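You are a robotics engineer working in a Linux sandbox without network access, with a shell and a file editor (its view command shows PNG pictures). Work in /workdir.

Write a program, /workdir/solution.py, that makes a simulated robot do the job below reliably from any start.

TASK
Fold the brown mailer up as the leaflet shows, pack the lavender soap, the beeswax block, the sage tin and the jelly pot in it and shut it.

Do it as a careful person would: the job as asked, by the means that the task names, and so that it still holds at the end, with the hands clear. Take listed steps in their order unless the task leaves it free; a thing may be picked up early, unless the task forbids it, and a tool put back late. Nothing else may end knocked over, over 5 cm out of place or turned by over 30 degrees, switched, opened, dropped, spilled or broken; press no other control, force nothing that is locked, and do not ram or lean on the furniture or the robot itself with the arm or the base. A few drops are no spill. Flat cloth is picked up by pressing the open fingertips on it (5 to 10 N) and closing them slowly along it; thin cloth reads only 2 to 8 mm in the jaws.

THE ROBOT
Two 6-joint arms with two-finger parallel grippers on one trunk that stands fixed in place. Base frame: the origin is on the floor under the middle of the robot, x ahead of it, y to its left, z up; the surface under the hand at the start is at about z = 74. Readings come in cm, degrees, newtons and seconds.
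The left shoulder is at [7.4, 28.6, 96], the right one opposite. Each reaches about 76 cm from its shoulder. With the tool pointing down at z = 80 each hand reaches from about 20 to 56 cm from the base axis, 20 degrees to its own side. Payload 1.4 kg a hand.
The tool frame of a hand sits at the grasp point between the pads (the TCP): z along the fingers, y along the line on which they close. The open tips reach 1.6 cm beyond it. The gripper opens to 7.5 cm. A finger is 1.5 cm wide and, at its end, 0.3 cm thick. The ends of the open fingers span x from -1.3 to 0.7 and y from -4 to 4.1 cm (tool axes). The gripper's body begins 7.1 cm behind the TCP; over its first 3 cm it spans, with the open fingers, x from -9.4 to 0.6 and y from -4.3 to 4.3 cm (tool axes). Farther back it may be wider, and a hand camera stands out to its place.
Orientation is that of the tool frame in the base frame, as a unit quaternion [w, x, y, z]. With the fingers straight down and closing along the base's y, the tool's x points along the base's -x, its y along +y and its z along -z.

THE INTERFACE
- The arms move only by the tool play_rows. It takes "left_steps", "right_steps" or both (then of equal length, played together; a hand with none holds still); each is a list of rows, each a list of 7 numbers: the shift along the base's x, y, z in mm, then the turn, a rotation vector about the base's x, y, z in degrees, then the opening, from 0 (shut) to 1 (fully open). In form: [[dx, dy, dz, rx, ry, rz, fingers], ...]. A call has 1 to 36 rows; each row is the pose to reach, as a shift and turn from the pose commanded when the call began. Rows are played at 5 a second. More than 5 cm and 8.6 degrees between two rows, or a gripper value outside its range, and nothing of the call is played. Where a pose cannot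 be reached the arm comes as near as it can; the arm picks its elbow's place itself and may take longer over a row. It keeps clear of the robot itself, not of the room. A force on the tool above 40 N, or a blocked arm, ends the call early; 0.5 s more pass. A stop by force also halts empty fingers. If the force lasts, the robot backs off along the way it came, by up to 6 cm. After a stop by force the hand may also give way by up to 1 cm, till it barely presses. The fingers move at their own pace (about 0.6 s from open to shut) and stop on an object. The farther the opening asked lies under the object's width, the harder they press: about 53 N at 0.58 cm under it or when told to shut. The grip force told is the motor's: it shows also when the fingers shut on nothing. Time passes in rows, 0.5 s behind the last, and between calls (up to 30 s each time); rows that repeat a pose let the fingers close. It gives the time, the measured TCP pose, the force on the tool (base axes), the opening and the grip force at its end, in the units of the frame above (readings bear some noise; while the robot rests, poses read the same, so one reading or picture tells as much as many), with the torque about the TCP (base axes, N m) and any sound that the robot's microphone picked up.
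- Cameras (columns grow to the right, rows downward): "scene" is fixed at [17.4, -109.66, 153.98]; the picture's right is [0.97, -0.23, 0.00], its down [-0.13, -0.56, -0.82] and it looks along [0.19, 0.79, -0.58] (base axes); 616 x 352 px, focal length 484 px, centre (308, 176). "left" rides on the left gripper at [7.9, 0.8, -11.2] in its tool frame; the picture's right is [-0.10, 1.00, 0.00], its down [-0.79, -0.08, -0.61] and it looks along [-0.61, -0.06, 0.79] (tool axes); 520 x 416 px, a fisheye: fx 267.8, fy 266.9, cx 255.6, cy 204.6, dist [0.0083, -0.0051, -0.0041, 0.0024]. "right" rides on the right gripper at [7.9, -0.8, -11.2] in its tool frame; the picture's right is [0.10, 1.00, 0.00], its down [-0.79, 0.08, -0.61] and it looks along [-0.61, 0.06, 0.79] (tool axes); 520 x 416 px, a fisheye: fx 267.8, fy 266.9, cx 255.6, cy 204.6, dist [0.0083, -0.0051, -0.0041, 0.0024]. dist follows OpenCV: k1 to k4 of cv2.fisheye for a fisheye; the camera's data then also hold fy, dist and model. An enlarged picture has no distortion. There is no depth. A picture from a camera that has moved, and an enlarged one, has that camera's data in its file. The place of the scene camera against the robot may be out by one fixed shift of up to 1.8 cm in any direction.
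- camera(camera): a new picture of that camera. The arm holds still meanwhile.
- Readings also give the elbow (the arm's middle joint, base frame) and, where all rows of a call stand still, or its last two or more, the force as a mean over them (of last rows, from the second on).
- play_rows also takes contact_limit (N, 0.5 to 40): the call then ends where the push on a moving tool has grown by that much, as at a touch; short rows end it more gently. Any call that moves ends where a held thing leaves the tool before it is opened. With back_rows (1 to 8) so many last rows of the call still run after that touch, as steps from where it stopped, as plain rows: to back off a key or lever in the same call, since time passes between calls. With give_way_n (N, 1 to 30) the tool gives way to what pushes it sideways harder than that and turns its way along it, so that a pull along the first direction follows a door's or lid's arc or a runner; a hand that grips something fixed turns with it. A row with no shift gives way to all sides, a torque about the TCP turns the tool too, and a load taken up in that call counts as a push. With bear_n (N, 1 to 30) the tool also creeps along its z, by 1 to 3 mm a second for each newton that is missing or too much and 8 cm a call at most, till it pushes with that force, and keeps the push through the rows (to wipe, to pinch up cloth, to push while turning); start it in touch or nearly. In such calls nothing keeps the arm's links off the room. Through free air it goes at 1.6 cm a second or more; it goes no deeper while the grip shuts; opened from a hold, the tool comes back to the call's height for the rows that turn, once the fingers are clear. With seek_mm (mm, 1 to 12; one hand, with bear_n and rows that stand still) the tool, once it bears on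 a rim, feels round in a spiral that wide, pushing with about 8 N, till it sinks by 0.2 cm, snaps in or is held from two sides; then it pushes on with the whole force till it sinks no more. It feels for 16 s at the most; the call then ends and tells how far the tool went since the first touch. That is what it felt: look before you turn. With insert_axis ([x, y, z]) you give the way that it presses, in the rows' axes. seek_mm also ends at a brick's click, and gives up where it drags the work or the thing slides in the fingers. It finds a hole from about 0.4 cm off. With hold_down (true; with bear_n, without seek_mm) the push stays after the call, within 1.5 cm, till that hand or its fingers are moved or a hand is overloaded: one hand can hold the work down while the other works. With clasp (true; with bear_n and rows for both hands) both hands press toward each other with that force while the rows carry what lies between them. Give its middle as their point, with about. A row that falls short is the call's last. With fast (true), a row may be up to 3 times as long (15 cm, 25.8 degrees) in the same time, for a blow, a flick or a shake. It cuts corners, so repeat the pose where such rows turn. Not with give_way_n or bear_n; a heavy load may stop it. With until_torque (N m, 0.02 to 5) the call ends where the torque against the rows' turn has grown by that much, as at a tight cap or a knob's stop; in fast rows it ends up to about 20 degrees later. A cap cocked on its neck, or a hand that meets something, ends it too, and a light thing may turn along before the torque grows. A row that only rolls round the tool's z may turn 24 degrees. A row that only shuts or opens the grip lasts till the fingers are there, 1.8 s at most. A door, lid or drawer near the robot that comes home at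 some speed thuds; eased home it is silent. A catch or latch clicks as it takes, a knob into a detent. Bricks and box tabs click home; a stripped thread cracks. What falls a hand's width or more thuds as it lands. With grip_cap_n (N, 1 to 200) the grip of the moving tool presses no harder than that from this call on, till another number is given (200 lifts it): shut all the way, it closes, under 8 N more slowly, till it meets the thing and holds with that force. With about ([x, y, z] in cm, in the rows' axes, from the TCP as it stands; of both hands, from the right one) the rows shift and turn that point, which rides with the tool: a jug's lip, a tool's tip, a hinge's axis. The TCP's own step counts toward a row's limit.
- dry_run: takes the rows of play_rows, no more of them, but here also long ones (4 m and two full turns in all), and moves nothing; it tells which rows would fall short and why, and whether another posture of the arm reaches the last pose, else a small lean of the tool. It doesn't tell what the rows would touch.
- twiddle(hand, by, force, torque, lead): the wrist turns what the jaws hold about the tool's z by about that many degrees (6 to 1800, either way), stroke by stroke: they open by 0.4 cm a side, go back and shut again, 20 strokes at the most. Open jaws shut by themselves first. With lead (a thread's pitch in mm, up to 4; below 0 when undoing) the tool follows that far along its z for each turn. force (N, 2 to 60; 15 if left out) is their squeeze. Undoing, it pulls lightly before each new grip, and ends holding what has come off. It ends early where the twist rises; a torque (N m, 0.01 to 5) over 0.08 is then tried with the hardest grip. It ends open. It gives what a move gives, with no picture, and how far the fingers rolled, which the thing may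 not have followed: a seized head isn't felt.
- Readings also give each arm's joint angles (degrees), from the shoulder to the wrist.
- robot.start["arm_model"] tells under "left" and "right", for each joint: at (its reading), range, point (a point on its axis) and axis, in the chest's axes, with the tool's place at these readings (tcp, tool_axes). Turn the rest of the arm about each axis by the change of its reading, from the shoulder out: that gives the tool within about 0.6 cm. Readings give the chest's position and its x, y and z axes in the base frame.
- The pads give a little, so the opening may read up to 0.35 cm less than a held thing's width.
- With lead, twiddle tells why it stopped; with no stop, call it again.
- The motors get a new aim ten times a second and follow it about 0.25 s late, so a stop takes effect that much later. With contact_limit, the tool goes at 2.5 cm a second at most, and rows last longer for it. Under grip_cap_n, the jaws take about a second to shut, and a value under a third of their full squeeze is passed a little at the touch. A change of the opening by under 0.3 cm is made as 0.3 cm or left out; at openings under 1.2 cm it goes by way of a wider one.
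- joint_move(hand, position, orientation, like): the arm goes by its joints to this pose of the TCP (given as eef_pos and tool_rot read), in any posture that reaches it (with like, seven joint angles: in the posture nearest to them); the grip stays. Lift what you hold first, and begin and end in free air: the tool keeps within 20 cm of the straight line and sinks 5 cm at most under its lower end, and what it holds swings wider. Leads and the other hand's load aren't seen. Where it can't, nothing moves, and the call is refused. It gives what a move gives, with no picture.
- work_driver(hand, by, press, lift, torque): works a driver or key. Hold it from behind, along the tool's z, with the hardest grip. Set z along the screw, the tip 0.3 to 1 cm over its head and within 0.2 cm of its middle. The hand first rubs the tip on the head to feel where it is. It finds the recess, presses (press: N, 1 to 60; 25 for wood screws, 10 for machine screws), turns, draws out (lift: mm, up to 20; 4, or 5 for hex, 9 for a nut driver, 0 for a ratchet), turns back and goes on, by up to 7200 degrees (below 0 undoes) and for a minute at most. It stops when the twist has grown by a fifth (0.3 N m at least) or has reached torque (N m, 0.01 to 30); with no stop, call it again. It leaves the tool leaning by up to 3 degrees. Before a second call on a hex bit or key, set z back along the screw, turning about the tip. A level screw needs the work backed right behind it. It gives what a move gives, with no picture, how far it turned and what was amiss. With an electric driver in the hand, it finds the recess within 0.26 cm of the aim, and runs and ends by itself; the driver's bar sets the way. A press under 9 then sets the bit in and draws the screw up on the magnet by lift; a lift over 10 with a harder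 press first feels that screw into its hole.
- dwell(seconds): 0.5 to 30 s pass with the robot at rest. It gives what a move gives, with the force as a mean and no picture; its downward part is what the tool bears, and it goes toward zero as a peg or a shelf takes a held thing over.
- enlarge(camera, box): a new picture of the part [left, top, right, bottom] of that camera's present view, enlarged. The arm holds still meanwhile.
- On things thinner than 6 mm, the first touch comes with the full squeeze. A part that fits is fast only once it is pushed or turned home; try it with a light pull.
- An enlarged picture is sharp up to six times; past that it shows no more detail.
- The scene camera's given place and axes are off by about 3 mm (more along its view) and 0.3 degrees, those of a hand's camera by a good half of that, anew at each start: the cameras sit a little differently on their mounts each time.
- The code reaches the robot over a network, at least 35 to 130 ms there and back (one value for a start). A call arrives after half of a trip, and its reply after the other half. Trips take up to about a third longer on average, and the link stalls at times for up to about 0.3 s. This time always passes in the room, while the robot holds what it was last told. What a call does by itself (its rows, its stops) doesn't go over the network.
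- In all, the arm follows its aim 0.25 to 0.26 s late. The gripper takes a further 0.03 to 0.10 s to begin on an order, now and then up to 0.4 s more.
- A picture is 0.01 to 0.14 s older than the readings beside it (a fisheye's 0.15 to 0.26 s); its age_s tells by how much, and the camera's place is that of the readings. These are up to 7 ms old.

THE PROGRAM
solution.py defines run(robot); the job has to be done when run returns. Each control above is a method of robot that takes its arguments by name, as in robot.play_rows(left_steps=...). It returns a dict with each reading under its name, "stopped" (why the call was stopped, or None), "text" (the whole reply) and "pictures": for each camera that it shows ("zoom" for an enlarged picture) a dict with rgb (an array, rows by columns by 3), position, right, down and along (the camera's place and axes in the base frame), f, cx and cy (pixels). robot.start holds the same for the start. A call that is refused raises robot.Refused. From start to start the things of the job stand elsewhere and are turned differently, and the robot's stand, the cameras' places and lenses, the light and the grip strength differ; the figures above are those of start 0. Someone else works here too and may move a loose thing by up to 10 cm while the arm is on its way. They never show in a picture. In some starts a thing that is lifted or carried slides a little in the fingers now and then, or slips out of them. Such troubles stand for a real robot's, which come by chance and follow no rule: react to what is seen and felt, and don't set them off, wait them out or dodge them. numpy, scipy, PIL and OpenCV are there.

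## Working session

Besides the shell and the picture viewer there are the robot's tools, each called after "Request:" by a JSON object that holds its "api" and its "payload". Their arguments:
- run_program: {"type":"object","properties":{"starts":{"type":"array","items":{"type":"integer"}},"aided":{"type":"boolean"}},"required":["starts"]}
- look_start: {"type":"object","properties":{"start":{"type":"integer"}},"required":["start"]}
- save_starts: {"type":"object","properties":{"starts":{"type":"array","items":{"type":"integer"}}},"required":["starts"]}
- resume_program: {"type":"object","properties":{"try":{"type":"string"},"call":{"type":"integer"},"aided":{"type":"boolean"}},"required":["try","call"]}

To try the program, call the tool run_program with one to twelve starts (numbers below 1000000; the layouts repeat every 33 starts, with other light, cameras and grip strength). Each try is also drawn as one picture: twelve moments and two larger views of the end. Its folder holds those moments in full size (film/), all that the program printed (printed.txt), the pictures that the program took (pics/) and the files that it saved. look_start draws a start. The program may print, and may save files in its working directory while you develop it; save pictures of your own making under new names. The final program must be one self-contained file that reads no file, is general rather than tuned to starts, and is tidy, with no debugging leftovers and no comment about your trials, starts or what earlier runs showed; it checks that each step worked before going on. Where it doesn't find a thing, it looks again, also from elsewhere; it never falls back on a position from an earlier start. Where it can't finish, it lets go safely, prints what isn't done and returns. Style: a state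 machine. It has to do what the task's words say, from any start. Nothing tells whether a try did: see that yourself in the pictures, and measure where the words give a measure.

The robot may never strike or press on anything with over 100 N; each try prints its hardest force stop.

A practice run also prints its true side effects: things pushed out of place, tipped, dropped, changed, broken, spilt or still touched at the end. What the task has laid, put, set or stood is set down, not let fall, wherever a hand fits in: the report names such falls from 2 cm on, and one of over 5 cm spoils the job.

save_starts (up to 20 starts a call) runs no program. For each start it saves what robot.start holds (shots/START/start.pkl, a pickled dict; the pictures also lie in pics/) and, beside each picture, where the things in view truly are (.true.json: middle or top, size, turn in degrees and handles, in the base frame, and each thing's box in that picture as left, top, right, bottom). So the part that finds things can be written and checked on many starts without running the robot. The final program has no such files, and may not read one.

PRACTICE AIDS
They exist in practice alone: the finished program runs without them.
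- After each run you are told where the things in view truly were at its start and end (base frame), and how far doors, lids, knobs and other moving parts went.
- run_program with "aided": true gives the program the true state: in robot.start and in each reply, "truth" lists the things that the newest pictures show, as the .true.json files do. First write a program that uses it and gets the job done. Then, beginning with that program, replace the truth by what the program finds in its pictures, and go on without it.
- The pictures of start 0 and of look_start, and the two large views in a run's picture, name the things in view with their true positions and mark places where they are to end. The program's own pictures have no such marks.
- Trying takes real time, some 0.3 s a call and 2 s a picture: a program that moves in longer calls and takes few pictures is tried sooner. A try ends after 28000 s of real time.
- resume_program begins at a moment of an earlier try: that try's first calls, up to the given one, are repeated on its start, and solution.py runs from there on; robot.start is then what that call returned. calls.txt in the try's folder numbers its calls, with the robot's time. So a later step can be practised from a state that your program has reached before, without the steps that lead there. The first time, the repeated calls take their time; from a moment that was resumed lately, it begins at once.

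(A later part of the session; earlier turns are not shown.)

```bash
cd /workdir/dev; cat src/e_body.py src/f_plan.py
```

```text
# ---------------------------------------------------------------- moving the arms

MOST_PUSH = 29.0


class Trouble(Exception):
    """A step did not go as it should."""


class NoRoom(Trouble):
    """The hands cannot get to where a step needs them."""


class Way:
    """A pose for a tool to pass, with its opening (None: as before) and the force (N) that its tip is to exert."""

    def __init__(self, T, grip=None, push=(0, 0, 0)):
        self.T, self.grip = T, grip
        self.push = np.array(push, float) / max(np.linalg.norm(push) / MOST_PUSH, 1)

    def carried(self, frame):
        return Way(frame @ self.T, self.grip, frame[:3, :3] @ self.push)


def ways(path):
    return [w if isinstance(w, Way) else Way(w) for w in (path if isinstance(path, list) else [path])]


class Arm:
    def __init__(self, side, chain, reply):
        self.side, self.chain = side, chain
        self.read(reply)
        self.rest()
        self.grip = min(self.width, OPEN)

    def read(self, reply):
        self.read_pose = read_pose(reply, self.side)
        self.q, _ = self.chain.solve(self.read_pose, np.array(reply[self.side + '_joint angles'], float)[self.chain.used])
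        self.width = reply[self.side + '_width']
        self.force = np.array(reply[self.side + '_force'], float)

    def rest(self):
        self.command, self.aim, self.lead, self.push = self.read_pose, self.q.copy(), np.zeros(6), np.zeros(3)
        self.adrift = True

    def braced(self, Q, push):
        """The joint angles to ask for, so that the soft joints stand at Q while the tip pushes."""
        R, p, points, axes = self.chain.forward_many(np.atleast_2d(Q))
        torque = np.cross(axes, (p + TIP * R[:, :, 2])[:, None] - points) @ push / 100
        return Q + np.degrees(torque / JOINT_STIFFNESS)

    def leading_to(self, row):
        """Rows from where the arm rests to this one."""
        return [tuple(a + s * (b - a) for a, b in zip((self.aim, self.lead, self.push, self.grip), row)) for s in np.linspace(0.1, 1, 10)]

    def commanded(self, aim, lead, push):
        q = self.braced(aim, push)[0] + lead
        return self.chain.forward(np.clip(q, self.chain.range[:, 0] + 2.5, self.chain.range[:, 1] - 2.5))[0]

    def commands(self, rows):
        """The poses to ask for in these rows; the slow joints of the wrist are asked a little earlier."""
        aims, poses = np.array([self.aim] + [row[0] for row in rows]), [self.command]
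        for (aim, lead, push, _), pace in zip(rows, [*(aims[2:] - aims[:-2]) / 2, 0]):
            T = self.commanded(aim, lead + JOINT_LAG * pace, push)
            poses.append(blend(poses[-1], T, 1 / max(1, *np.divide(gap(poses[-1], T), (4.9, 8.4)))))
        return poses[1:]


class Body:
    """The two arms, moved by where their tools truly are."""

    def __init__(self, robot):
        self.robot = robot
        chains = make_chains(robot.start)
        self.arms = {side: Arm(side, chains[side], robot.start) for side in SIDES}
        self.belief = Belief(chains)
        self.reply, self.carrier, self.clicks, self.plate_margin = robot.start, None, 0, 1.0

    def tool(self, side):
        return self.belief.tool(side, self.arms[side].q)

    def aimed(self, side):
        return self.belief.tool(side, self.arms[side].aim)

    def posture(self, side, T, near=None):
        q = self.belief.joints_for(side, T, near)
        if np.greater(gap(self.belief.tool(side, q), T), (0.6, 12)).any():
            raise Trouble(f'the {side} hand cannot reach {np.round(T[:3, 3], 1)}')
        return q

    def take(self, reply):
        for side, arm in self.arms.items():
            before = arm.q
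            arm.read(reply)
            self.belief.joints_moved(side, arm.q - before)
        self.reply = reply
        self.clicks += reply['text'].count('click')
        self.plate_margin = min(self.plate_margin + 0.7 * ("robot's body" in reply['text']), 2.4)

    def anchor(self, side):
        """Makes the pose at which an arm stands its commanded pose, which a broken-off move leaves unknown."""
        arm = self.arms[side]
        try:
            reply = self.robot.joint_move(hand=side, position=self.reply[side + '_eef_pos'],
                                          orientation=self.reply[side + '_tool_rot'], like=self.reply[side + '_joint angles'])
        except self.robot.Refused:
            return
        arm.rest()
        arm.adrift = False
        self.take(reply)

    def play(self, plans, **options):
        """Plays rows of (joint aim, lead against friction, push, opening) for one or both arms; tells whether all were played."""
        while all(plans.values()):
            steps, asked = {}, {}
            for side, plan in plans.items():
                arm = self.arms[side]
                asked[side] = [(T, *row) for T, row in zip(arm.commands(plan[:36]), plan)]
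                steps[side + '_steps'] = [[*(10 * (T[:3, 3] - arm.command[:3, 3])).tolist(),
                                           *np.degrees(rotvec(T[:3, :3] @ arm.command[:3, :3].T)).tolist(),
                                           float(np.clip(grip / OPEN, 0, 1))] for T, _, _, _, grip in asked[side]]
            reply = self.robot.play_rows(**steps, **options)
            self.take(reply)
            short = dict(re.findall(r'(left|right) hand out of reach.*?row (\d+)', reply['text']))
            last = min(map(int, short.values()), default=0) - 1
            for side in plans:
                arm = self.arms[side]
                arm.command, arm.aim, arm.lead, arm.push, arm.grip = asked[side][last]
            for side, arm in self.arms.items():
                if reply['stopped'] or side in short:
                    before = arm.aim, arm.lead, arm.push, arm.grip
                    arm.rest()
                    if side not in plans and before[2].any():
                        self.anchor(side)
                        self.play({side: arm.leading_to(before)})
            for side, arm in self.arms.items():
                if not arm.push.any() and (arm.adrift or gap(arm.read_pose, arm.command)[0] > 4):
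                    self.anchor(side)
            card_left = None if self.carrier else re.search(r'row (\d+).*left the tool', reply['stopped'] or '')
            if card_left:
                row = min(int(card_left[1]), len(plan) - 1)
                plans = {side: self.arms[side].leading_to(plan[row]) + plan[row + 1:] for side, plan in plans.items()}
            elif reply['stopped'] or short:
                return False
            else:
                plans = {side: plan[36:] for side, plan in plans.items()}
        return True

    def move(self, paths, speed=2.5, hold=0, ramp=3.0, leading=0.85, **options):
        """Takes the tools along their ways (base frame), the two in step; speed is in cm a row."""
        paths = {side: [Way(self.aimed(side), self.arms[side].grip, self.arms[side].push)] + ways(path) for side, path in paths.items()}
        legs = max(len(path) for path in paths.values()) - 1
        counts = np.ones(legs, int)
        for path in paths.values():
            path += [path[-1]] * (legs + 1 - len(path))
            for i, (a, b) in enumerate(zip(path, path[1:])):
                distance, angle = gap(a.T, b.T)
                strain = np.linalg.norm(b.push - a.push)
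                counts[i] = max(counts[i], 1 + int(max(distance / speed, angle / min(6.0, 4 * speed)) + strain / ramp))
        plans = {side: [] for side in paths}
        for side, path in paths.items():
            arm = self.arms[side]
            q, lead, grip = arm.aim, arm.lead, arm.grip
            for a, b, count in zip(path, path[1:], counts):
                before, grip = grip, grip if b.grip is None else b.grip
                for s in np.arange(1, count + 1) / count:
                    aim = self.posture(side, blend(a.T, b.T, s), q)
                    lead = np.clip(lead + 3 * (aim - q), -leading * JOINT_FRICTION, leading * JOINT_FRICTION)
                    q = aim
                    plans[side].append((q, lead, a.push + s * (b.push - a.push), before + s * (grip - before)))
            plans[side] += [plans[side][-1]] * hold
        return self.play(plans, **options)

    def follow(self, side, path, grip):
        """Takes one arm through these postures."""
        arm = self.arms[side]
        plan, lead = [], arm.lead
        for a, b in zip(path, path[1:]):
            poses = [arm.chain.forward(a + s * (b - a))[0] for s in np.linspace(0, 1, 9)]
            distance, angle = 8 * np.max([gap(A, B) for A, B in zip(poses, poses[1:])], axis=0)
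            count = 1 + int(max(distance / 2.6, angle / 6.0))
            for s in np.arange(1, count + 1) / count:
                lead = np.clip(lead + 3 * (b - a) / count, -0.85 * JOINT_FRICTION, 0.85 * JOINT_FRICTION)
                plan.append((a + s * (b - a), lead, np.zeros(3)))
            if len(path) > 2:
                plan.append(plan[-1])
        grips = np.linspace(arm.grip, grip, len(plan) + 1)[1:]
        return self.play({side: [(*row, g) for row, g in zip(plan, grips)]})

    def settle(self, sides, within=0.12, tries=3):
        """Works off what joint friction has left between aim and reading; in free air only."""
        for _ in range(tries):
            plans = {}
            for side in sides:
                arm = self.arms[side]
                distance, angle = gap(self.tool(side), self.aimed(side))
                if distance > within or angle > 10 * within:
                    miss = arm.aim - arm.q
                    pull = arm.lead + miss
                    back = (miss * pull < 0.25 * JOINT_FRICTION * np.abs(miss)) & (np.abs(miss) > 0.15)
                    lead = np.where(back, np.sign(miss) * 0.7 * JOINT_FRICTION, arm.lead + 0.9 * miss)
                    plans[side] = [(arm.aim, np.clip(lead, -2.5 * JOINT_FRICTION, 2.5 * JOINT_FRICTION), arm.push, arm.grip)]
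            if not plans:
                return
            self.play(plans)

    def felt(self, side, height):
        """The lowest corner of the fingertips rests on something of this height."""
        arm = self.arms[side]
        corners = apply(self.tool(side), [(x, y * (arm.width / 2 + t), TIP) for x in (-0.6, 0.6) for y in (-1, 1) for t in (0, 0.3)])
        lowest = corners[corners[:, 2].argmin()]
        miss = height - lowest[2]
        if abs(miss) < 1.0:
            self.belief = self.belief.measured(self.belief.arm_jacobian(side, arm.q, lowest)[2], miss, 0.05)
        return miss

    def shoot(self, side):
        view = View(self.robot.camera(camera=side)['pictures'][side])
        prepare(view)
        arm = self.arms[side]
        return dict(side=side, view=view, q=arm.q.copy(), mount=inverse(arm.read_pose) @ view.read_pose)

    def digest(self, shot, least=FOUND):
        belief, share = observe(self.belief, shot)
        if (share or 0) >= least:
            self.belief = belief
        return share


# ---------------------------------------------------------------- keeping clear of things

PLATE_FRONT, PLATE_TOP = 15.0, 90.5
BLADE = ((1.2, -0.5, 0.4), (0.0, -1.5, 0.55), (-1.5, -2.8, 1.0), (-3.0, -4.0, 1.5), (-4.4, -5.4, 2.1), (-5.6, -8.2, 2.3))


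def hand_balls(width):
    """Balls (x, y, z, radius; tool frame) that fill the hand, the fingers first."""
    fingers = [(x, s * min(width / 2 + t / 2, 4.3 - t / 2), z, max(t / 2, 0.3))
               for z, far, t in BLADE for s in (1, -1)
               for x in np.linspace(0.65 - max(t / 2, 0.3), far, 2 + int(-far / 1.8))]
    body = [(x, y, -7.55, 1.25) for x in (-8.3, -5.7, -3.1, -0.5) for y in (-3.2, -1.1, 1.1, 3.2)]
    wrist = [(-4.45, 0, z, 3.2) for z in (-11.0, -14.5, -18.0)]
    camera = [(7.9, 0, -11.2, 2.2), (4.5, 0, -11.3, 1.0), (2.5, 0, -11.3, 1.0), (0, 0, -11.3, 1.5)]
    return np.array(fingers + body + wrist + camera), len(fingers)


def arm_balls(belief, side, Q, width, load=None):
    """Centres (postures, balls, 3) and radii of the balls that fill hand and forearm."""
    joints, foot, tip = belief.errors(side)
    R, p, points, axes = belief.chains[side].forward_many(np.atleast_2d(Q) + joints)
    balls, _ = hand_balls(width)
    if load is not None:
        balls = np.vstack([balls, load])
    s = np.linspace(0, 1, 6)[None, :, None]
    centres = np.concatenate([np.einsum('nij,mj->nmi', R, balls[:, :3] + tip) + p[:, None],
                              points[:, 2:3] * (1 - s) + points[:, 3:4] * s,
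                              points[:, 4:5] + np.array([0.0, 3.8])[:, None] * axes[:, 4:5]], axis=1) + foot
    return centres, np.r_[balls[:, 3], 6.5, 6.5, 6.0, 5.2, 4.4, 4.4, 3.8, 4.3]


def room_needed(width, count):
    """Room (cm) that each of an arm's balls should keep from the things; none for the fingertips."""
    balls, _ = hand_balls(width)
    away = np.hypot(balls[:, 0], TIP - balls[:, 2])
    return np.r_[np.where(away < 2.0, 0.0, np.minimum(0.13 * away, 1.3)), np.full(count - len(balls), 1.5)]


def penalty(ratio):
    """Small where there is more room than needed (ratio 1), steep where there is none."""
    return np.exp(np.minimum(3 * (0.5 - ratio), 8))


def make_panel_points(step=0.7):
    grid = np.stack(np.meshgrid(np.arange(-13, 31, step), np.arange(-24, 24, step)), -1).reshape(-1, 2)
    points = {}
    for i, name in enumerate(NAMES):
        inner = grid[inside_outline(PANELS[name][3], grid)]
        points[name] = np.vstack([np.c_[inner, np.full(len(inner), CARD / 2)], EDGE_PLACE[EDGE_PANEL == i]])
    return points


PANEL_POINTS = make_panel_points()


def mailer_points(box, angles, names=NAMES):
    poses = panel_poses(angles)
    return np.vstack([apply(box @ poses[name], PANEL_POINTS[name]) for name in names])


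def tree_of(points):
    return cKDTree(points, leafsize=32, balanced_tree=False, compact_nodes=False)


def room_to(tree, centres, radii, enough=4.0):
    """Per posture and ball, the room to a tree's nearest point, up to what is enough."""
    room, bounds = np.zeros(centres.shape[:2]), np.ceil(radii + enough)
    for bound in np.unique(bounds):
        room[:, bounds == bound] = tree.query(centres[:, bounds == bound], distance_upper_bound=bound)[0]
    return np.minimum(room - radii, enough)


def room_to_plate(centres, radii):
    beyond = np.maximum(centres[..., [0, 2]] - (PLATE_FRONT, PLATE_TOP), 0)
    return (np.linalg.norm(beyond, axis=-1) - radii).min(axis=-1)


def room_between(centres, radii, others):
    """Per posture, the room between its balls and other balls (x, y, z, radius)."""
    room, k = np.full(len(centres), 8.0), radii > 0.5
    for radius in np.unique(others[:, 3]):
        room = np.minimum(room, room_to(tree_of(others[others[:, 3] == radius, :3]), centres[:, k], radii[k] + radius, 8.0).min(axis=1))
    return room


class Route:
    """Finds a way in joint space that keeps one arm off the table, the robot and a cloud of points."""

    def __init__(self, belief, side, width, cloud, other, load=None):
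        self.belief, self.side, self.width, self.load = belief, side, width, load
        self.tree, self.other = tree_of(cloud), other
        self.range = belief.chains[side].range + (6, -6)
        self.random = np.random.default_rng(0)

    def room(self, Q):
        """Per posture: room (cm) to the things, the table, the robot's plate and the other arm."""
        centres, radii = arm_balls(self.belief, self.side, Q, self.width, self.load)
        things = room_to(self.tree, centres, radii, 3.0).min(axis=1)
        table = (centres[..., 2] - radii).min(axis=1) - TABLE
        return np.c_[things, table, room_to_plate(centres, radii), room_between(centres, radii, self.other)]

    def free(self, a, b):
        count = 2 + int(np.abs(b - a) @ (0.9, 0.9, 0.8, 0.5, 0.4, 0.25) / 1.2)
        Q = a + np.linspace(0, 1, count)[:, None] * (b - a)
        need = np.tile((2.2, 2.0, 1.0, 3.5), (count, 1))
        for end, room in self.ends:
            away = np.abs(Q - end) @ (0.7, 0.7, 0.6, 0.4, 0.3, 0.15)
            need = np.minimum(need, room - 0.25 + 0.12 * np.maximum(away[:, None] - 3, 0))
        return (self.room(Q[::4]) >= need[::4]).all() and (self.room(Q) >= need).all()

    def find(self, start, goal):
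        self.ends = list(zip((start, goal), self.room(np.array([start, goal]))))
        if self.free(start, goal):
            return [start, goal]
        trees = [[[start]], [[goal]]]
        for attempt in range(700):
            mine, theirs = trees[attempt % 2], trees[1 - attempt % 2]
            spread = np.array([14, 14, 16, 18, 18, 20]) * min(0.4 + attempt / 60, 2.0)
            aim = start + self.random.random() * (goal - start) + spread * self.random.normal(size=6)
            aim = np.clip(aim, *self.range.T)
            branch = min(mine, key=lambda path: np.abs(path[-1] - aim).sum())
            reach = np.abs(aim - branch[-1]).max()
            aim = branch[-1] + (aim - branch[-1]) * min(1.0, self.random.uniform(4, 40) / reach)
            if not self.free(branch[-1], aim):
                continue
            mine.append(branch + [aim])
            for path in sorted(theirs, key=lambda path: np.abs(path[-1] - aim).sum())[:2]:
                if self.free(aim, path[-1]):
                    whole = mine[-1] + path[::-1]
                    return self.shortened(whole if attempt % 2 == 0 else whole[::-1])
        return None

    def shortened(self, path):
        for _ in range(2):
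            path = [a + s * (b - a) for a, b in zip(path, path[1:]) for s in (0, 0.5)] + [path[-1]]
            short, i = [path[0]], 0
            while i < len(path) - 1:
                i = next((j for j in range(len(path) - 1, i + 1, -1) if self.free(path[i], path[j])), i + 1)
                short.append(path[i])
            path = short
        return path


# ---------------------------------------------------------------- choosing how a hand stands

AWKWARD = 3.0
NOTHING = np.zeros((0, 4))
EYE, SIGHT = np.array([7.9, 0, -11.2]), unit([-0.3, 0, 1])


def hand(tip, along, back):
    """Tool pose with the fingers' ends at tip, pointing along, the camera's side towards back."""
    z = unit(along)
    x = unit(np.asarray(back, float) - z * np.dot(back, z))
    return pose(np.array([x, np.cross(z, x), z]).T, np.asarray(tip, float) - TIP * z)


def pad(tip, along, back, push, width):
    """The same for the open finger whose inner face leads in the direction of push."""
    T = hand(tip, along, back)
    return T @ pose(p=np.sign(T[:3, 1] @ push) * width / 2 * Y)


def drawn_back(T, distance):
    return T @ pose(p=-distance * Z)


def leaning(towards, degrees):
    """Finger direction: down, leaning by degrees towards a heading."""
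    return heading(towards) * np.sin(np.radians(degrees)) - Z * np.cos(np.radians(degrees))


def slanting(ahead, left):
    """Finger direction: down, leaning by these degrees towards x and towards y."""
    return unit([np.tan(np.radians(ahead)), np.tan(np.radians(left)), -1])


def make_attitudes():
    """Turns of a hand: fingers down or leaning by up to 70 degrees, rolled in steps of 20."""
    return np.array([turn(heading(towards + 90), -lean) @ turn(Z, back) @ np.diag([1.0, -1, -1])
                     for lean in range(0, 71, 10)
                     for towards in np.linspace(0, 360, max(1, round(36 * np.sin(np.radians(lean)))), endpoint=False)
                     for back in range(0, 360, 20)])


ATTITUDES = make_attitudes()


def touching(point, towards, attitudes=ATTITUDES):
    """Poses, one for each attitude, in which the shut fingertips touch this point as they push towards a direction."""
    poses = np.tile(np.eye(4), (len(attitudes), 1, 1))
    slopes = towards @ attitudes[:, :, :2]
    corner = np.einsum('nij,nj->ni', attitudes[:, :, :2], np.clip(8 * slopes, -1, 1) * (0.6, 0.3))
    poses[:, :3, :3] = attitudes
    poses[:, :3, 3] = point - corner - TIP * attitudes[:, :, 2]
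    return poses


def viewing(point, distance, attitudes=ATTITUDES):
    """Poses, one for each attitude, in which the hand's camera has a free view of a point."""
    poses = np.tile(np.eye(4), (len(attitudes), 1, 1))
    poses[:, :3, :3] = attitudes
    poses[:, :3, 3] = point - attitudes @ (EYE + distance * SIGHT)
    return poses


class Station:
    """Poses (mailer frame) among which a hand is to choose at one point of its way. folds: the fold angles that
    will have changed by then; spare: the panels that the hand is to touch there; place: where the mailer will have got to."""

    def __init__(self, poses, grip=0.0, push=(0, 0, 0), folds=None, spare=(), dislike=0.0, place=None):
        self.poses, self.grip, self.push, self.place = np.array(poses), grip, np.array(push, float), place
        self.folds, self.spare, self.dislike = folds or {}, spare, dislike + np.zeros(len(poses))

    def way(self, i):
        return Way(self.poses[i], self.grip, self.push)


class Course:
    """The pose that a hand has chosen at each of its stations, and the greatest awkwardness among them."""

    def __init__(self, side, stations, picks, cost):
        self.side, self.stations, self.picks, self.cost = side, stations, picks, cost
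        self.ways = [station.way(i) for station, i in zip(stations, picks)]


class Planner(Body):
    """Chooses poses and routes that keep clear of the mailer, the other things and the robot."""

    def __init__(self, robot):
        super().__init__(robot)
        self.cloud = np.array([[200.0, 0, 0]])

    def balls(self, side, Q=None, width=None):
        arm = self.arms[side]
        Q = np.vstack([arm.q, arm.braced(arm.aim, arm.push)]) if Q is None else Q
        centres, radii = arm_balls(self.belief, side, Q, arm.width if width is None else width)
        balls = np.c_[centres.reshape(-1, 3), np.tile(radii, len(centres))]
        return balls[balls[:, 3] > 0.5]

    def swept(self, course):
        """Balls that fill the room which an arm takes up along its course."""
        box, balls = self.belief.box, []
        for way in course.ways:
            q = self.belief.postures(course.side, box @ way.T[None])[0]
            balls.append(self.balls(course.side, np.vstack([q, self.arms[course.side].braced(q, box[:3, :3] @ way.push)]), way.grip))
        balls = np.vstack(balls)
        return balls[np.unique(np.round(balls * (1, 1, 1, 10)), axis=0, return_index=True)[1]]

    def mailer(self, folds=None, spare=(), place=None):
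        return mailer_points(self.belief.box if place is None else place, {**self.belief.angles, **(folds or {})},
                             [name for name in NAMES if name not in spare])

    def wake(self, course):
        """Points that fill the room through which the card swings along a course."""
        marks = [{**self.belief.angles, **station.folds} for station in course.stations]
        points = np.vstack([self.mailer({name: a[name] + s * (b[name] - a[name]) for name in a})
                            for a, b in zip(marks, marks[1:]) if a != b for s in np.linspace(0, 1, 7)] + [self.mailer()])
        return points[np.unique(np.round(points) @ (1, 1e3, 1e6), return_index=True)[1]]

    def awkwardness(self, side, station, others=NOTHING, cloud=NOTHING[:, :3], wanted=True):
        """For each pose of a station, a cost that grows as it nears the joints' ends, the things, the robot or other balls."""
        arm, box = self.arms[side], self.belief.box if station.place is None else station.place
        Q, room = self.belief.postures(side, box @ station.poses)
        braced = arm.braced(Q, box[:3, :3] @ station.push)
        room = np.minimum(room, arm.chain.room(braced) + 2)
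        total = np.full(len(Q), np.inf)
        i = np.flatnonzero((room > 3) & np.isfinite(station.dislike) & wanted)
        if not len(i):
            return total
        centres, radii = arm_balls(self.belief, side, Q[i], station.grip)
        need = room_needed(station.grip, len(radii))
        k = need > 0
        card = tree_of(np.vstack([self.mailer(station.folds, station.spare, box), cloud]))
        free = np.minimum(room_to(card, centres[:, k], radii[k] + CARD / 2, 2 * need[k]), centres[:, k, 2] - TABLE - radii[k])
        cost = penalty(room[i] / 14) + penalty((free / need[k]).min(axis=1)) + station.dislike[i]
        keep = cost < max(cost.min(), AWKWARD) + 2
        i, cost, centres = i[keep], cost[keep], centres[keep]
        free = room_to(tree_of(self.cloud), centres, radii)
        cost += penalty((free / np.maximum(need, 0.4)).min(axis=1))
        centres, radii = np.concatenate([centres, arm_balls(self.belief, side, braced[i], station.grip)[0]], axis=1), np.r_[radii, radii]
        cost += penalty((room_to_plate(centres, radii) - self.plate_margin) / 2)
        for part in np.array_split(np.argsort(cost), 1 + len(i) * len(others) // 200000):
            if cost[part[0]] < total.min():
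                total[i[part]] = cost[part] + penalty((room_between(centres[part], radii, others) - 1.5) / 3)
        return total

    def plan_rigid(self, side, stations, **surroundings):
        """The course that takes the same pose of each station, with the least awkwardness."""
        costs = []
        for station in stations:
            costs.append(self.awkwardness(side, station, wanted=np.isfinite(costs[-1]) if costs else True, **surroundings))
        best = int(np.argmin(np.mean(costs, axis=0) + np.max(costs, axis=0)))
        return Course(side, stations, [best] * len(stations), max(cost[best] for cost in costs))

    def plan_supple(self, side, stations, **surroundings):
        """The course with the least awkwardness and turning in all."""
        costs = [self.awkwardness(side, station, **surroundings) for station in stations]
        usable = [np.argsort(cost)[:max(1, min(500, np.isfinite(cost).sum()))] for cost in costs]
        quats = [Rot.from_matrix(station.poses[i, :3, :3]).as_quat() for station, i in zip(stations, usable)]
        total, came = costs[0][usable[0]], []
        for k in range(1, len(stations)):
            turned = 2 * np.degrees(np.arccos(np.minimum(np.abs(quats[k - 1] @ quats[k].T), 1)))
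            paths = total[:, None] + (turned / 32) ** 2 + np.maximum(turned - 35, 0)
            came.append(paths.argmin(axis=0))
            total = paths.min(axis=0) + costs[k][usable[k]]
        chain = [int(total.argmin())]
        for step in reversed(came):
            chain.insert(0, step[chain[0]])
        picks = [i[k] for i, k in zip(usable, chain)]
        return Course(side, stations, picks, max(total.min() / len(stations), *(cost[i] for cost, i in zip(costs, picks))))

    def route(self, side, way, load=None):
        """Postures that take one tool through free air to a pose (base frame); None if no way is found."""
        arm = self.arms[side]
        width = max(arm.grip if way.grip is None else way.grip, arm.width)
        route = Route(self.belief, side, width, np.vstack([self.cloud, self.mailer()]), self.balls(OTHER[side]), load)
        return route.find(arm.aim, self.posture(side, way.T))
```

```bash
cd /workdir/dev; cat src/h_look.py src/a_geom.py; cat x_t.py x_r.py
```

```text
# ---------------------------------------------------------------- moving about and looking

SURVEY = (42, 2), (34, 30), (56, 28)
WIDER_SURVEY = (24, 46), (46, 48), (62, 12), (30, 14)


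class Lookout(Planner):
    """Moves the hands in the mailer's frame, and keeps track of the mailer and the goods."""

    def __init__(self, robot):
        super().__init__(robot)
        self.things = make_things()
        self.busy = set()
        self.lenses = {side: View(robot.start['pictures'][side]) for side in SIDES}
        self.mounts = {side: inverse(self.arms[side].read_pose) @ self.lenses[side].read_pose for side in SIDES}
        self.far_end = 58.0
        self.mind()

    def here(self, side):
        return inverse(self.belief.box) @ self.tool(side)

    def meant(self, side):
        return inverse(self.belief.box) @ self.aimed(side)

    def tip(self, side):
        return apply(self.here(side), TIP * Z)

    def go(self, paths, **options):
        return self.move({side: [way.carried(self.belief.box) for way in ways(path)] for side, path in paths.items()}, **options)

    def grip(self, side, width, **options):
        """Opens or shuts the fingers and waits till they stand still."""
        for _ in range(4):
            before = self.arms[side].width
            self.go({side: Way(self.meant(side), width)}, hold=3, **options)
            if abs(self.arms[side].width - width) < 0.35 or abs(self.arms[side].width - before) < 0.05:
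                return

    def bring(self, side, way, load=None):
        """Takes a hand to a pose through free air; the other hand makes room if it is idle."""
        way, other = way.carried(self.belief.box), OTHER[side]
        centres, radii = arm_balls(self.belief, side, self.posture(side, way.T), OPEN)
        if room_between(centres, radii, self.balls(other))[0] < 5:
            self.retire(other)
        path = self.route(side, way, load)
        if path is None and other not in self.busy:
            self.retire(other)
            path = self.route(side, way, load)
        if path is None or not self.follow(side, path, self.arms[side].grip if way.grip is None else way.grip):
            raise Trouble(f'the {side} hand did not get to {np.round(way.T[:3, 3], 1)}')

    def retire(self, side):
        s = SIGN[side]
        way = Way(hand((31, 32 * s, TABLE + 22), leaning(-50 * s, 28), heading(150 * s)))
        if side not in self.busy and gap(way.T, self.aimed(side))[0] > 1.5:
            path = self.route(side, way)
            if path is None or not self.follow(side, path, 0):
                raise Trouble(f'the {side} hand cannot get out of the way')

    def reach_for(self, side, T):
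        """Moves a hand straight towards a pose, as far as the arm reaches."""
        start = self.meant(side)
        for s in np.linspace(1, 0.1, 10):
            with contextlib.suppress(Trouble):
                return self.go({side: blend(start, T, s)}, speed=1.5)

    def mind(self, but=None, only=None):
        """Has the hands keep off the goods, and off whatever stands behind the place where the blank lay."""
        goods = [thing.points() for thing in (self.things if only is None else only) if thing.pose is not None and thing is not but]
        behind = np.array([(self.far_end + 2 + 0.6 * z, y, TABLE + z) for y in range(-34, 35, 2) for z in range(0, 30, 2)])
        for thing in self.things:
            if thing.pose is not None:
                behind = behind[np.linalg.norm(behind - thing.pose[:3, 3], axis=1) > 8]
        self.cloud = np.vstack([behind] + goods)

    def sight(self, shot):
        return shot['view'], self.belief.tool(shot['side'], shot['q']) @ shot['mount']

    def overlook(self, side, point, distance, slant=0):
        """A picture from above a point (base frame), or from so many degrees off the vertical."""
        poses = viewing(np.array(point, float), distance)
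        moved = np.abs(self.belief.postures(side, poses)[0] - self.arms[side].q).max(axis=1)
        off = np.degrees(np.arccos(-(ATTITUDES @ SIGHT)[:, 2])) - slant
        course = self.plan_rigid(side, [Station(inverse(self.belief.box) @ poses, dislike=(off / 36) ** 2 + moved / 300)])
        if course.cost < AWKWARD:
            self.bring(side, course.ways[0])
        return self.shoot(side)

    def doubt(self):
        """Allows that the mailer has slid a little, and that the folds last worked on did not come out as expected."""
        self.belief.nudged(1.2, 4)
        self.belief.loosen([name for name, doubt in self.belief.doubts.items() if doubt > 6.5], 35)
        self.belief.loosen([name for name, angle in self.belief.angles.items() if abs(angle) > 5], 6)

    def glance(self, side):
        """Looks at the mailer from where a hand is; gives the picture, or None if that does not show it about where it was."""
        shot = self.shoot(side)
        share = self.digest(shot)
        if share is None or share >= FOUND:
            return shot
        self.doubt()
        return shot if (self.digest(shot, SURE) or 0) >= SURE else None

    def watch(self, side):
        shot = self.glance(side)
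        if not shot:
            raise Trouble('the mailer is not where it was')
        return shot

    def arrive(self, side, way):
        """Takes a hand to a pose and looks at the mailer from there, or from above if it shows badly from there."""
        self.bring(side, way)
        self.settle([side])
        if not self.glance(side):
            if (self.digest(self.overlook(side, self.belief.box[:3, 3], 32, 25), SURE) or 0) < SURE:
                raise Trouble('the mailer is not where it was')
            self.bring(side, way)
            self.settle([side])

    def locate_mailer(self, shots, shift, degrees):
        """Searches these pictures for the mailer; tells whether it was found."""
        before = self.belief.copy()
        if shift:
            self.belief.box = search_mailer([self.sight(shot) for shot in shots], self.belief.angles, self.belief.box, shift, degrees)
        self.belief.forget_place(2.0, 4.0)
        if max(self.digest(shot) or 0 for shot in shots) > SURE:
            return True
        self.belief = before
        return False

    def locate_goods(self, shots):
        """Takes each missing thing to lie where these pictures agree best that it does."""
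        for thing in reversed(self.things):
            if thing.pose is None:
                taken = np.array([other.pose[:3, 3] for other in self.things if other.pose is not None] + [0 * Z])
                found = [(place, score) for shot in shots for place, score in thing.sightings(*self.sight(shot))
                         if cdist([place[:3, 3]], taken).min() > 3.2]
                if found:
                    places, scores = map(np.array, zip(*found))
                    votes = (cdist(places[:, :2, 3], places[:, :2, 3]) < 4.5) * scores ** 2
                    near = votes[votes.sum(axis=1).argmax()]
                    if near.sum() > thing.least ** 2:
                        thing.pose = flat_pose(*(near @ places[:, :2, 3] / near.sum()), yaw_of(places[near.argmax()]))

    def clearness(self, side, T, name, angle):
        """How much a hand's camera would tell of a fold."""
        view, camera, angles = self.lenses[side], T @ self.mounts[side], {**self.belief.angles, name: angle}
        edges = visible_edges(view, camera, angles)
        edges = subset(edges, edges['pixel'][:, 1] < 160 + 1.4 * np.abs(edges['pixel'][:, 0] - view.centre[0]))
        balls = self.balls(OTHER[side])
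        centres = apply(inverse(self.belief.box @ camera), balls[:, :3])
        along = np.clip(edges['point'] @ centres.T / dots(edges['point'], edges['point'])[:, None], 0, 1)
        edges = subset(edges, (np.linalg.norm(along[..., None] * edges['point'][:, None] - centres, axis=2) > balls[:, 3] + 0.5).all(axis=1))
        slopes = np.minimum(np.abs(edge_slopes(view, camera, angles, edges)[1][:, NAMES.index(name)]), 1)
        return slopes ** 2 @ np.where(edges['outline'], 1, 0.4) * min(edges['outline'].sum() / 80, 1)

    def vantage(self, side, name, used):
        """A pose from which a fold shows well, unlike those that were used."""
        angle = self.belief.angles[name]
        middle = apply(panel_poses(self.belief.angles)[name], PANEL_POINTS[name].mean(axis=0))
        station = Station(viewing(middle, 25))
        cost = self.awkwardness(side, station, self.balls(OTHER[side]))
        cost += np.abs(self.belief.postures(side, self.belief.box @ station.poses)[0] - self.arms[side].q).max(axis=1) / 200
        cost += 3 * (tree_of(self.mailer()).query(apply(self.belief.box, station.poses[:, :3, 3]))[0] < 5)
        for T in used:
            cost += 3 * (ATTITUDES @ SIGHT @ (T[:3, :3] @ SIGHT) > 0.9)
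        order = np.argsort(cost)[:max(1, (cost < 1.3).sum())]
        picks = order[np.unique(np.round(3.5 * ATTITUDES[order] @ SIGHT), axis=0, return_index=True)[1]]
        return station.poses[min(picks, key=lambda i: cost[i] - sum(np.log(0.3 + self.clearness(side, station.poses[i], name, a))
                                                                    for a in (angle, angle - 20)))]

    def inspect(self, side, name):
        """Measures a fold, from new places till a picture agrees with what was expected or with another picture."""
        guesses, used, misses = [(self.belief.angles[name], np.clip(1.5 * self.belief.doubts[name], 6, 15))], [], 0
        for _ in range(4):
            used.append(self.vantage(side, name, used))
            self.bring(side, Way(used[-1], 0))
            self.belief.expect(name, guesses[0][0], 35)
            misses += not self.glance(side)
            if misses > 1:
                raise Trouble('the mailer is not where it was')
            angle = self.belief.angles[name]
            if self.belief.doubts[name] < 6:
                if any(abs(angle - guess) < within for guess, within in guesses):
                    return angle
                guesses.append((angle, 6))
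        self.belief.expect(name, guesses[-1][0], 8)
        return guesses[-1][0]
import contextlib
import itertools
import re
from functools import partial

import numpy as np
import cv2
from scipy.optimize import least_squares
from scipy.spatial import cKDTree
from scipy.spatial.distance import cdist
from scipy.spatial.transform import Rotation as Rot

TABLE = 74.0
CARD = 0.28
OPEN = 7.5
TIP = 1.6
X, Y, Z = np.eye(3)


# ---------------------------------------------------------------- poses

def unit(v):
    v = np.asarray(v, float)
    return v / np.linalg.norm(v)


def turn(axis, degrees):
    return cv2.Rodrigues(unit(axis) * np.radians(degrees))[0]


def turns(axis, degrees):
    return Rot.from_rotvec(np.radians(degrees)[:, None] * axis)


def angle_about(axis, a, b):
    """Degrees about a unit axis from the direction a to the direction b."""
    return np.degrees(np.arctan2(np.cross(a, b) @ axis, (a * b).sum(axis=-1) - (a @ axis) * (b @ axis)))


def rotvec(R):
    return Rot.from_matrix(R).as_rotvec()


def pose(R=None, p=(0, 0, 0)):
    T = np.eye(4)
    if R is not None:
        T[:3, :3] = R
    T[:3, 3] = p
    return T


def inverse(T):
    return pose(T[:3, :3].T, -T[:3, :3].T @ T[:3, 3])


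def apply(T, points):
    return np.asarray(points, float) @ T[:3, :3].T + T[:3, 3]


def about(point, axis, degrees):
    R = turn(axis, degrees)
    return pose(R, np.asarray(point, float) - R @ point)


def twist(x):
    """Pose from a shift (cm) and a rotation vector (radians)."""
    return pose(cv2.Rodrigues(np.asarray(x[3:6], float))[0], x[:3])


def untwist(T):
    return np.r_[T[:3, 3], rotvec(T[:3, :3])]


def blend(A, B, s):
    R = cv2.Rodrigues(s * rotvec(B[:3, :3] @ A[:3, :3].T))[0] @ A[:3, :3]
    return pose(R, A[:3, 3] + s * (B[:3, 3] - A[:3, 3]))


def gap(A, B):
    """Distance (cm) and angle (degrees) between two poses."""
    return (np.linalg.norm(A[:3, 3] - B[:3, 3]),
            np.degrees(np.linalg.norm(rotvec(B[:3, :3] @ A[:3, :3].T))))


def flat_pose(x, y, yaw, z=TABLE):
    return pose(turn(Z, yaw), (x, y, z))


def yaw_of(T):
    return np.degrees(np.arctan2(T[1, 0], T[0, 0]))


def heading(degrees):
    return np.array([np.cos(np.radians(degrees)), np.sin(np.radians(degrees)), 0.0])


def shifted(T, shift):
    return pose(p=shift) @ T


def wrap(degrees, period=360.0):
    return (degrees + period / 2) % period - period / 2


# ---------------------------------------------------------------- the mailer
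# Mailer frame: origin under the middle of the floor, x towards the lid, y to
# the left. Every panel is given as it lies in the flat blank.

def mirrored(half):
    return half + [(u, -v) for u, v in reversed(half)]


def make_panels():
    """name: (parent, point on the crease, axis of the fold, outline)."""
    panels = {
        'floor': (None, (0, 0), X, mirrored([(-6.15, 9.83), (6.15, 9.83)])),
        'front': ('floor', (-6.15, 0), Y, mirrored([(-11.35, .3), (-11.7, .8), (-12.38, 1.05), (-12.38, 9.5), (-6.15, 9.5)])),
        'back': ('floor', (6.15, 0), -Y, mirrored([(6.15, 9.5), (12.42, 9.5)])),
        'lid': ('back', (12.42, 0), -Y, mirrored([(12.42, 8.72), (24.38, 8.72)])),
        'tuck': ('lid', (24.38, 0), -Y, mirrored([(24.38, 8.15), (27.7, 8.15), (28.75, 7.85), (29.55, 7.05), (29.85, 6.0)])),
    }
    ear = [(12.2, 9.5), (12.0, 12.75), (10.63, 15.2), (6.9, 15.2), (6.48, 14.75), (6.48, 9.5)]
    wing = [(12.65, 8.72), (12.8, 9.4), (13.2, 10.4), (14.1, 11.55), (15.3, 12.55), (17.7, 14.0), (21.75, 14.0), (23.6, 8.72)]
    inner = [(-5.85, 16.81), (-5.55, 22.87), (-4.4, 22.87), (-4.2, 23.17), (-2.2, 23.17), (-2.0, 22.87),
             (2.0, 22.87), (2.2, 23.17), (4.2, 23.17), (4.4, 22.87), (5.55, 22.87), (5.85, 16.81)]
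    for side, s in (('L', 1), ('R', -1)):
        for name, parent, crease, outline in (
                ('outer' + side, 'floor', 9.83, [(-6.25, 9.83), (-6.25, 16.12), (6.25, 16.12), (6.25, 9.83)]),
                ('top' + side, 'outer' + side, 16.12, [(-5.87, 16.12), (-5.87, 16.81), (5.87, 16.81), (5.87, 16.12)]),
                ('inner' + side, 'top' + side, 16.81, inner),
                ('frontear' + side, 'front', 9.5, [(-u, v) for u, v in ear]),
                ('backear' + side, 'back', 9.5, ear),
                ('wing' + side, 'lid', 8.72, wing)):
            panels[name] = (parent, (0, s * crease), s * X, [(u, s * v) for u, v in outline])
    return {name: (parent, np.array([*crease, CARD / 2]), axis, np.array(outline, float))
            for name, (parent, crease, axis, outline) in panels.items()}


PANELS = make_panels()
NAMES = list(PANELS)


def panel_poses(angles):
    """For each panel, the pose that carries it from the flat blank to its folded place."""
    poses = {}
    for name, (parent, crease, axis, _) in PANELS.items():
        poses[name] = np.eye(4) if parent is None else poses[parent] @ about(crease, axis, angles.get(name, 0.0))
    return poses


def inside_outline(outline, points):
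    a, b = outline, np.roll(outline, -1, axis=0)
    u, v = points[:, :1], points[:, 1:2]
    spans = (a[:, 1] > v) != (b[:, 1] > v)
    slope = (b[:, 0] - a[:, 0]) / np.where(b[:, 1] == a[:, 1], 1.0, b[:, 1] - a[:, 1])
    return (spans & (u < a[:, 0] + (v - a[:, 1]) * slope)).sum(axis=1) % 2 == 1


# ---------------------------------------------------------------- cameras

class View:
    """One picture with its lens and its place as the robot reads it."""

    def __init__(self, picture):
        self.rgb = np.asarray(picture['rgb'])
        self.height, self.width = self.rgb.shape[:2]
        self.f = np.array([picture['f'], picture.get('fy', picture['f'])], float)
        self.centre = np.array([picture['cx'], picture['cy']], float)
        self.dist = np.array(picture['dist'], float) if picture.get('model') == 'fisheye' else None
        axes = np.array([picture['right'], picture['down'], picture['along']], float).T
        self.read_pose = pose(Rot.from_matrix(axes).as_matrix(), picture['position'])

    def bent(self, theta):
        k, t = self.dist, theta * theta
        return theta * (1 + t * (k[0] + t * (k[1] + t * (k[2] + t * k[3]))))

    def project(self, P):
        """Pixels of points given in the camera's frame."""
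        if self.dist is None:
            return self.centre + self.f * P[..., :2] / np.maximum(P[..., 2:], 1e-3)
        r = np.maximum(np.hypot(P[..., 0], P[..., 1]), 1e-9)
        return self.centre + self.f * P[..., :2] * (self.bent(np.arctan2(r, P[..., 2])) / r)[..., None]

    def rays(self, pixels):
        q = (np.asarray(pixels, float) - self.centre) / self.f
        if self.dist is None:
            d = np.concatenate([q, np.ones(q.shape[:-1] + (1,))], axis=-1)
            return d / np.linalg.norm(d, axis=-1, keepdims=True)
        r = np.maximum(np.hypot(q[..., 0], q[..., 1]), 1e-9)
        theta = np.array(r)
        for _ in range(5):
            theta += r - self.bent(theta)
        return np.concatenate([q * (np.sin(theta) / r)[..., None], np.cos(theta)[..., None]], axis=-1)
import inspect, time
def describe(T):
    z = T[:3, 2]; return '(%d %d c%d)' % (np.degrees(np.arctan2(z[0], -z[2])), np.degrees(np.arctan2(z[1], -z[2])), yaw_of(T))
SEEN = {}
def changes(b):
    m, a = truth_of(b.robot.last); out = []
    if m:
        p = (*m['centre'][:2], m['yaw'] + 90, m['tilt'])
        if np.abs(np.subtract(p, SEEN.get('box', (0,) * 4)) * (1, 1, .2, .2)).max() > .25: SEEN['box'] = p; out.append('BOX %.1f %.1f %d t%d' % p)
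    for k, v in a.items():
        if abs(v - SEEN.get(k, 0)) > 1.9: SEEN[k] = v; out.append('%s %d' % (k, round(v)))
    for t in b.robot.last.get('truth', []):
        if not t['name'].startswith('brown') and 'centre' in t:
            p = (*t['centre'], t.get('tilt', 0))
            if np.abs(np.subtract(p, SEEN.get(t['name'], (0,) * 4)) * (1, 1, 1, .1)).max() > .3:
                SEEN[t['name']] = p; out.append('%s %s t%d' % (t['name'].split()[1].upper(), apply(inverse(b.belief.box), t['centre']), p[3]))
    snd = [l[:90] for l in b.robot.last['text'].split('\n') if re.search('sound|heard|reach|would|click', l)]
    return ' '.join(out + snd + ([str(b.robot.last['stopped'])[:90]] if b.robot.last['stopped'] else []))
def caller():
    return '<'.join('%s' % f.function for f in inspect.stack(0)[2:7] if f.function not in ('go', 'shove', 'move', 'w', 'bring', 'prepare', 'approach', '<lambda>', 'watch', 'dev_shove'))[:22]
def traced(cls, name, after):
    f = getattr(cls, name)
    def w(self, *a, **k):
        t = time.process_time(); r = f(self, *a, **k); after(self, r, time.process_time() - t, *a); return r
    setattr(cls, name, w)
def _move(b, r, t, paths):
    Bi = inverse(b.belief.box); s = ''
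    for h in paths:
        if h == getattr(b, 'holder', None) and len(paths) > 1: continue
        p = apply(Bi @ b.tool(h), TIP * Z); s += ' %s%s lag%s F%s w%.1f' % (h[0], p, apply(Bi @ b.aimed(h), TIP * Z) - p, np.round(b.arms[h].force).astype(int), b.arms[h].width)
    say('#%d' % b.robot.n, caller() + re.sub(r' +', ' ', s).replace('[ ', '[').replace(' ]', ']'), '|', changes(b))
def _follow(b, r, t, side, *a):
    c = changes(b)
    if c or not r: say('#%d' % b.robot.n, 'TRAVEL', side, r, c)
def _plan(b, c, t, side, *a):
  if not re.search('plan_setting|overlook|prying', '<'.join(f.function for f in inspect.stack(0)[2:7])): say('   plan', caller(), side[0], '%.1f' % c.cost, '%.0fs' % t, describe(c.ways[0].T), describe(c.ways[-1].T), apply(c.ways[0].T, TIP * Z))
def _route(b, r, t, side, *a):
    if r is None or t > 8: say('   route', side, r is not None, '%.0fs' % t)
traced(Body, 'move', _move); traced(Body, 'follow', _follow); traced(Planner, 'plan_rigid', _plan); traced(Planner, 'plan_supple', _plan); traced(Planner, 'route', _route)
def sync(b, spread=1.5):
    m, a = truth_of(b.robot.last)
    for k, v in a.items(): b.belief.expect(k, v, spread if abs(v) > 1 else .2)
def truth_box(b):
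    m, a = truth_of(b.robot.last)
    if m:
        b.belief.box = flat_pose(m['centre'][0], m['centre'][1], m['yaw'] + 90)
        for i, s in ((36, .15), (37, .15), (41, .008)): b.belief.reset(i, s)
    sync(b)
_shove = Hands.shove
def dev_shove(self, side, path, speed=1.0):
    slow = globals().get('SLOW')
    if not slow: return _shove(self, side, path, speed)
    for way in path:
        _shove(self, side, [way], speed)
        if 'h' in slow: self.robot.camera(camera=side)
        if 'o' in slow: self.robot.camera(camera=OTHER[side])
        if 'LAST' in globals() and self.robot.n > int(LAST): raise Stop()
Hands.shove = dev_shove
import traceback
SHORT = lambda k: k.replace('frontear', 'fe').replace('backear', 'be').replace('outer', 'o').replace('inner', 'i').replace('wing', 'w').replace('top', 't')
TRUE, TOLD = {}, {}
_add = Log.add
def add(s, name, kw, r):
    _add(s, name, kw, r)
    for t in r.get('truth', []): TRUE[t['name']] = t
Log.add = add
def summary(b):
    m, a = truth_of({'truth': list(TRUE.values())}); out = []; B = b.belief
    if m:
        p = (*m['centre'][:2], wrap(m['yaw'] + 90), m['tilt'])
        if np.abs(np.subtract(p, TOLD.get('box', (0,) * 4)) * (1, 1, .3, .3)).max() > .8: TOLD['box'] = p; out.append('BOX %.1f %.1f %d' % p[:3] + (' t%d' % p[3]) * (p[3] > 1))
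        e = np.r_[B.box[:2, 3] - p[:2], wrap(yaw_of(B.box) - p[2])]
        if np.abs(e * (1, 1, .4)).max() > 1.5: out.append('boxerr%s' % e)
    for k, v in B.angles.items():
        t = a.get(k, v)
        if abs(t - TOLD.get(k, 0)) > 4 or abs(t - v) > 5: TOLD[k] = t; out.append('%s %d' % (SHORT(k), round(t)) + ('(b%d)' % round(v)) * int(abs(t - v) > 3))
    for g in b.things:
        t = TRUE.get(g.name); k = g.name.split()[1]
        if t and g.pose is not None:
            e = np.r_[g.pose[:2, 3] - t['centre'][:2], 0 if g.round else wrap(yaw_of(g.pose) - t['yaw'], 180) / 10]; p = (*t['centre'], t['tilt'] / 10, *e)
            if np.abs(np.subtract(p, TOLD.setdefault(k, (*p[:4], 0, 0, 0)))).max() > 2:
                TOLD[k] = p; c = apply(inverse(flat_pose(*m['centre'][:2], m['yaw'] + 90)), t['centre']) if m else np.zeros(3) + 99
                out.append('%s %s' % (k.upper(), 'in%s' % c if abs(c[:2]).max() < 10 else np.array(t['centre'])) + (' t%d' % t['tilt']) * (t['tilt'] > 2) + (' err%s' % e) * int(np.abs(e).max() > 1.5))
    return re.sub(r' +', ' ', ' '.join(out)).replace('[ ', '[').replace(' ]', ']')
DID = []; FAILS = []; DONE = []
def noted(name):
    f = getattr(Job, name)
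    def w(self, *a, **k):
        c = self.clicks; DID.append(name + ''.join(':' + (x[0] if x in SIDES else SHORT(x)) for x in a[:1] if isinstance(x, str))); r = f(self, *a, **k)
        if self.clicks > c: DID[-1] += '=%d' % (self.clicks - c)
        return r
    setattr(Job, name, w)
for _n in 'flick pry bend haul scoop_front roll press_home turn_wing turn_tuck shut_lid'.split(): noted(_n)
class Stop(Exception): pass
STOP = globals().get('STOP')
def staged(name):
    f = getattr(Job, name)
    def w(self):
        if name != 'recover':
            self.state = name; save_state(self, str(self.robot.n))
            if name == STOP: raise Stop()
        n = self.robot.n; DID.clear()
        try: r = f(self)
        except Exception as e:
            brief('#%d %s' % (n, name), *DID, '!! #%d' % self.robot.n, type(e).__name__[:3], str(e)[:110], '@', '<'.join([x.name for x in traceback.extract_tb(e.__traceback__) if x.name != 'w'][:0:-1]), '|', summary(self))
            FAILS.append(self.state)
            if FAILS.count(self.state) >= (5 if self.state in ('clear', 'pack') else 3) and isinstance(e, Trouble): raise Stop()
            raise
        if self.robot.n > n: brief('#%d %s' % (n, name), *DID, '|', summary(self)); DONE.append(tuple(DID))
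        if DID and DONE[-3 - ('flick' in DID[0]):].count(tuple(DID)) >= 3 + ('flick' in DID[0]) + (name == 'back_wall' and 'bend' in DID[0]): raise Stop()
        if DID and (DONE.count(tuple(DID)) == 6 or sum(d[0] == DID[0] for d in DONE if d and d[0][:4] == 'roll') == 3): raise Stop()
        return r
    setattr(Job, name, w)
for _n in list(TRIES) + ['recover']: staged(_n)
def run(robot):
    t = time.time()
    if 'STATE' in globals():
        b = resume(robot, Job); first = b.state; b.survey = lambda: first
        for x in b.robot.last.get('truth', []): TRUE[x['name']] = x
        summary(b)
    else: b = Job(Log(robot))
    try: b.work()
    except Stop: pass
    brief('END #%d cpu %.0f real %.0f' % (b.robot.n, time.process_time(), time.time() - t))
```

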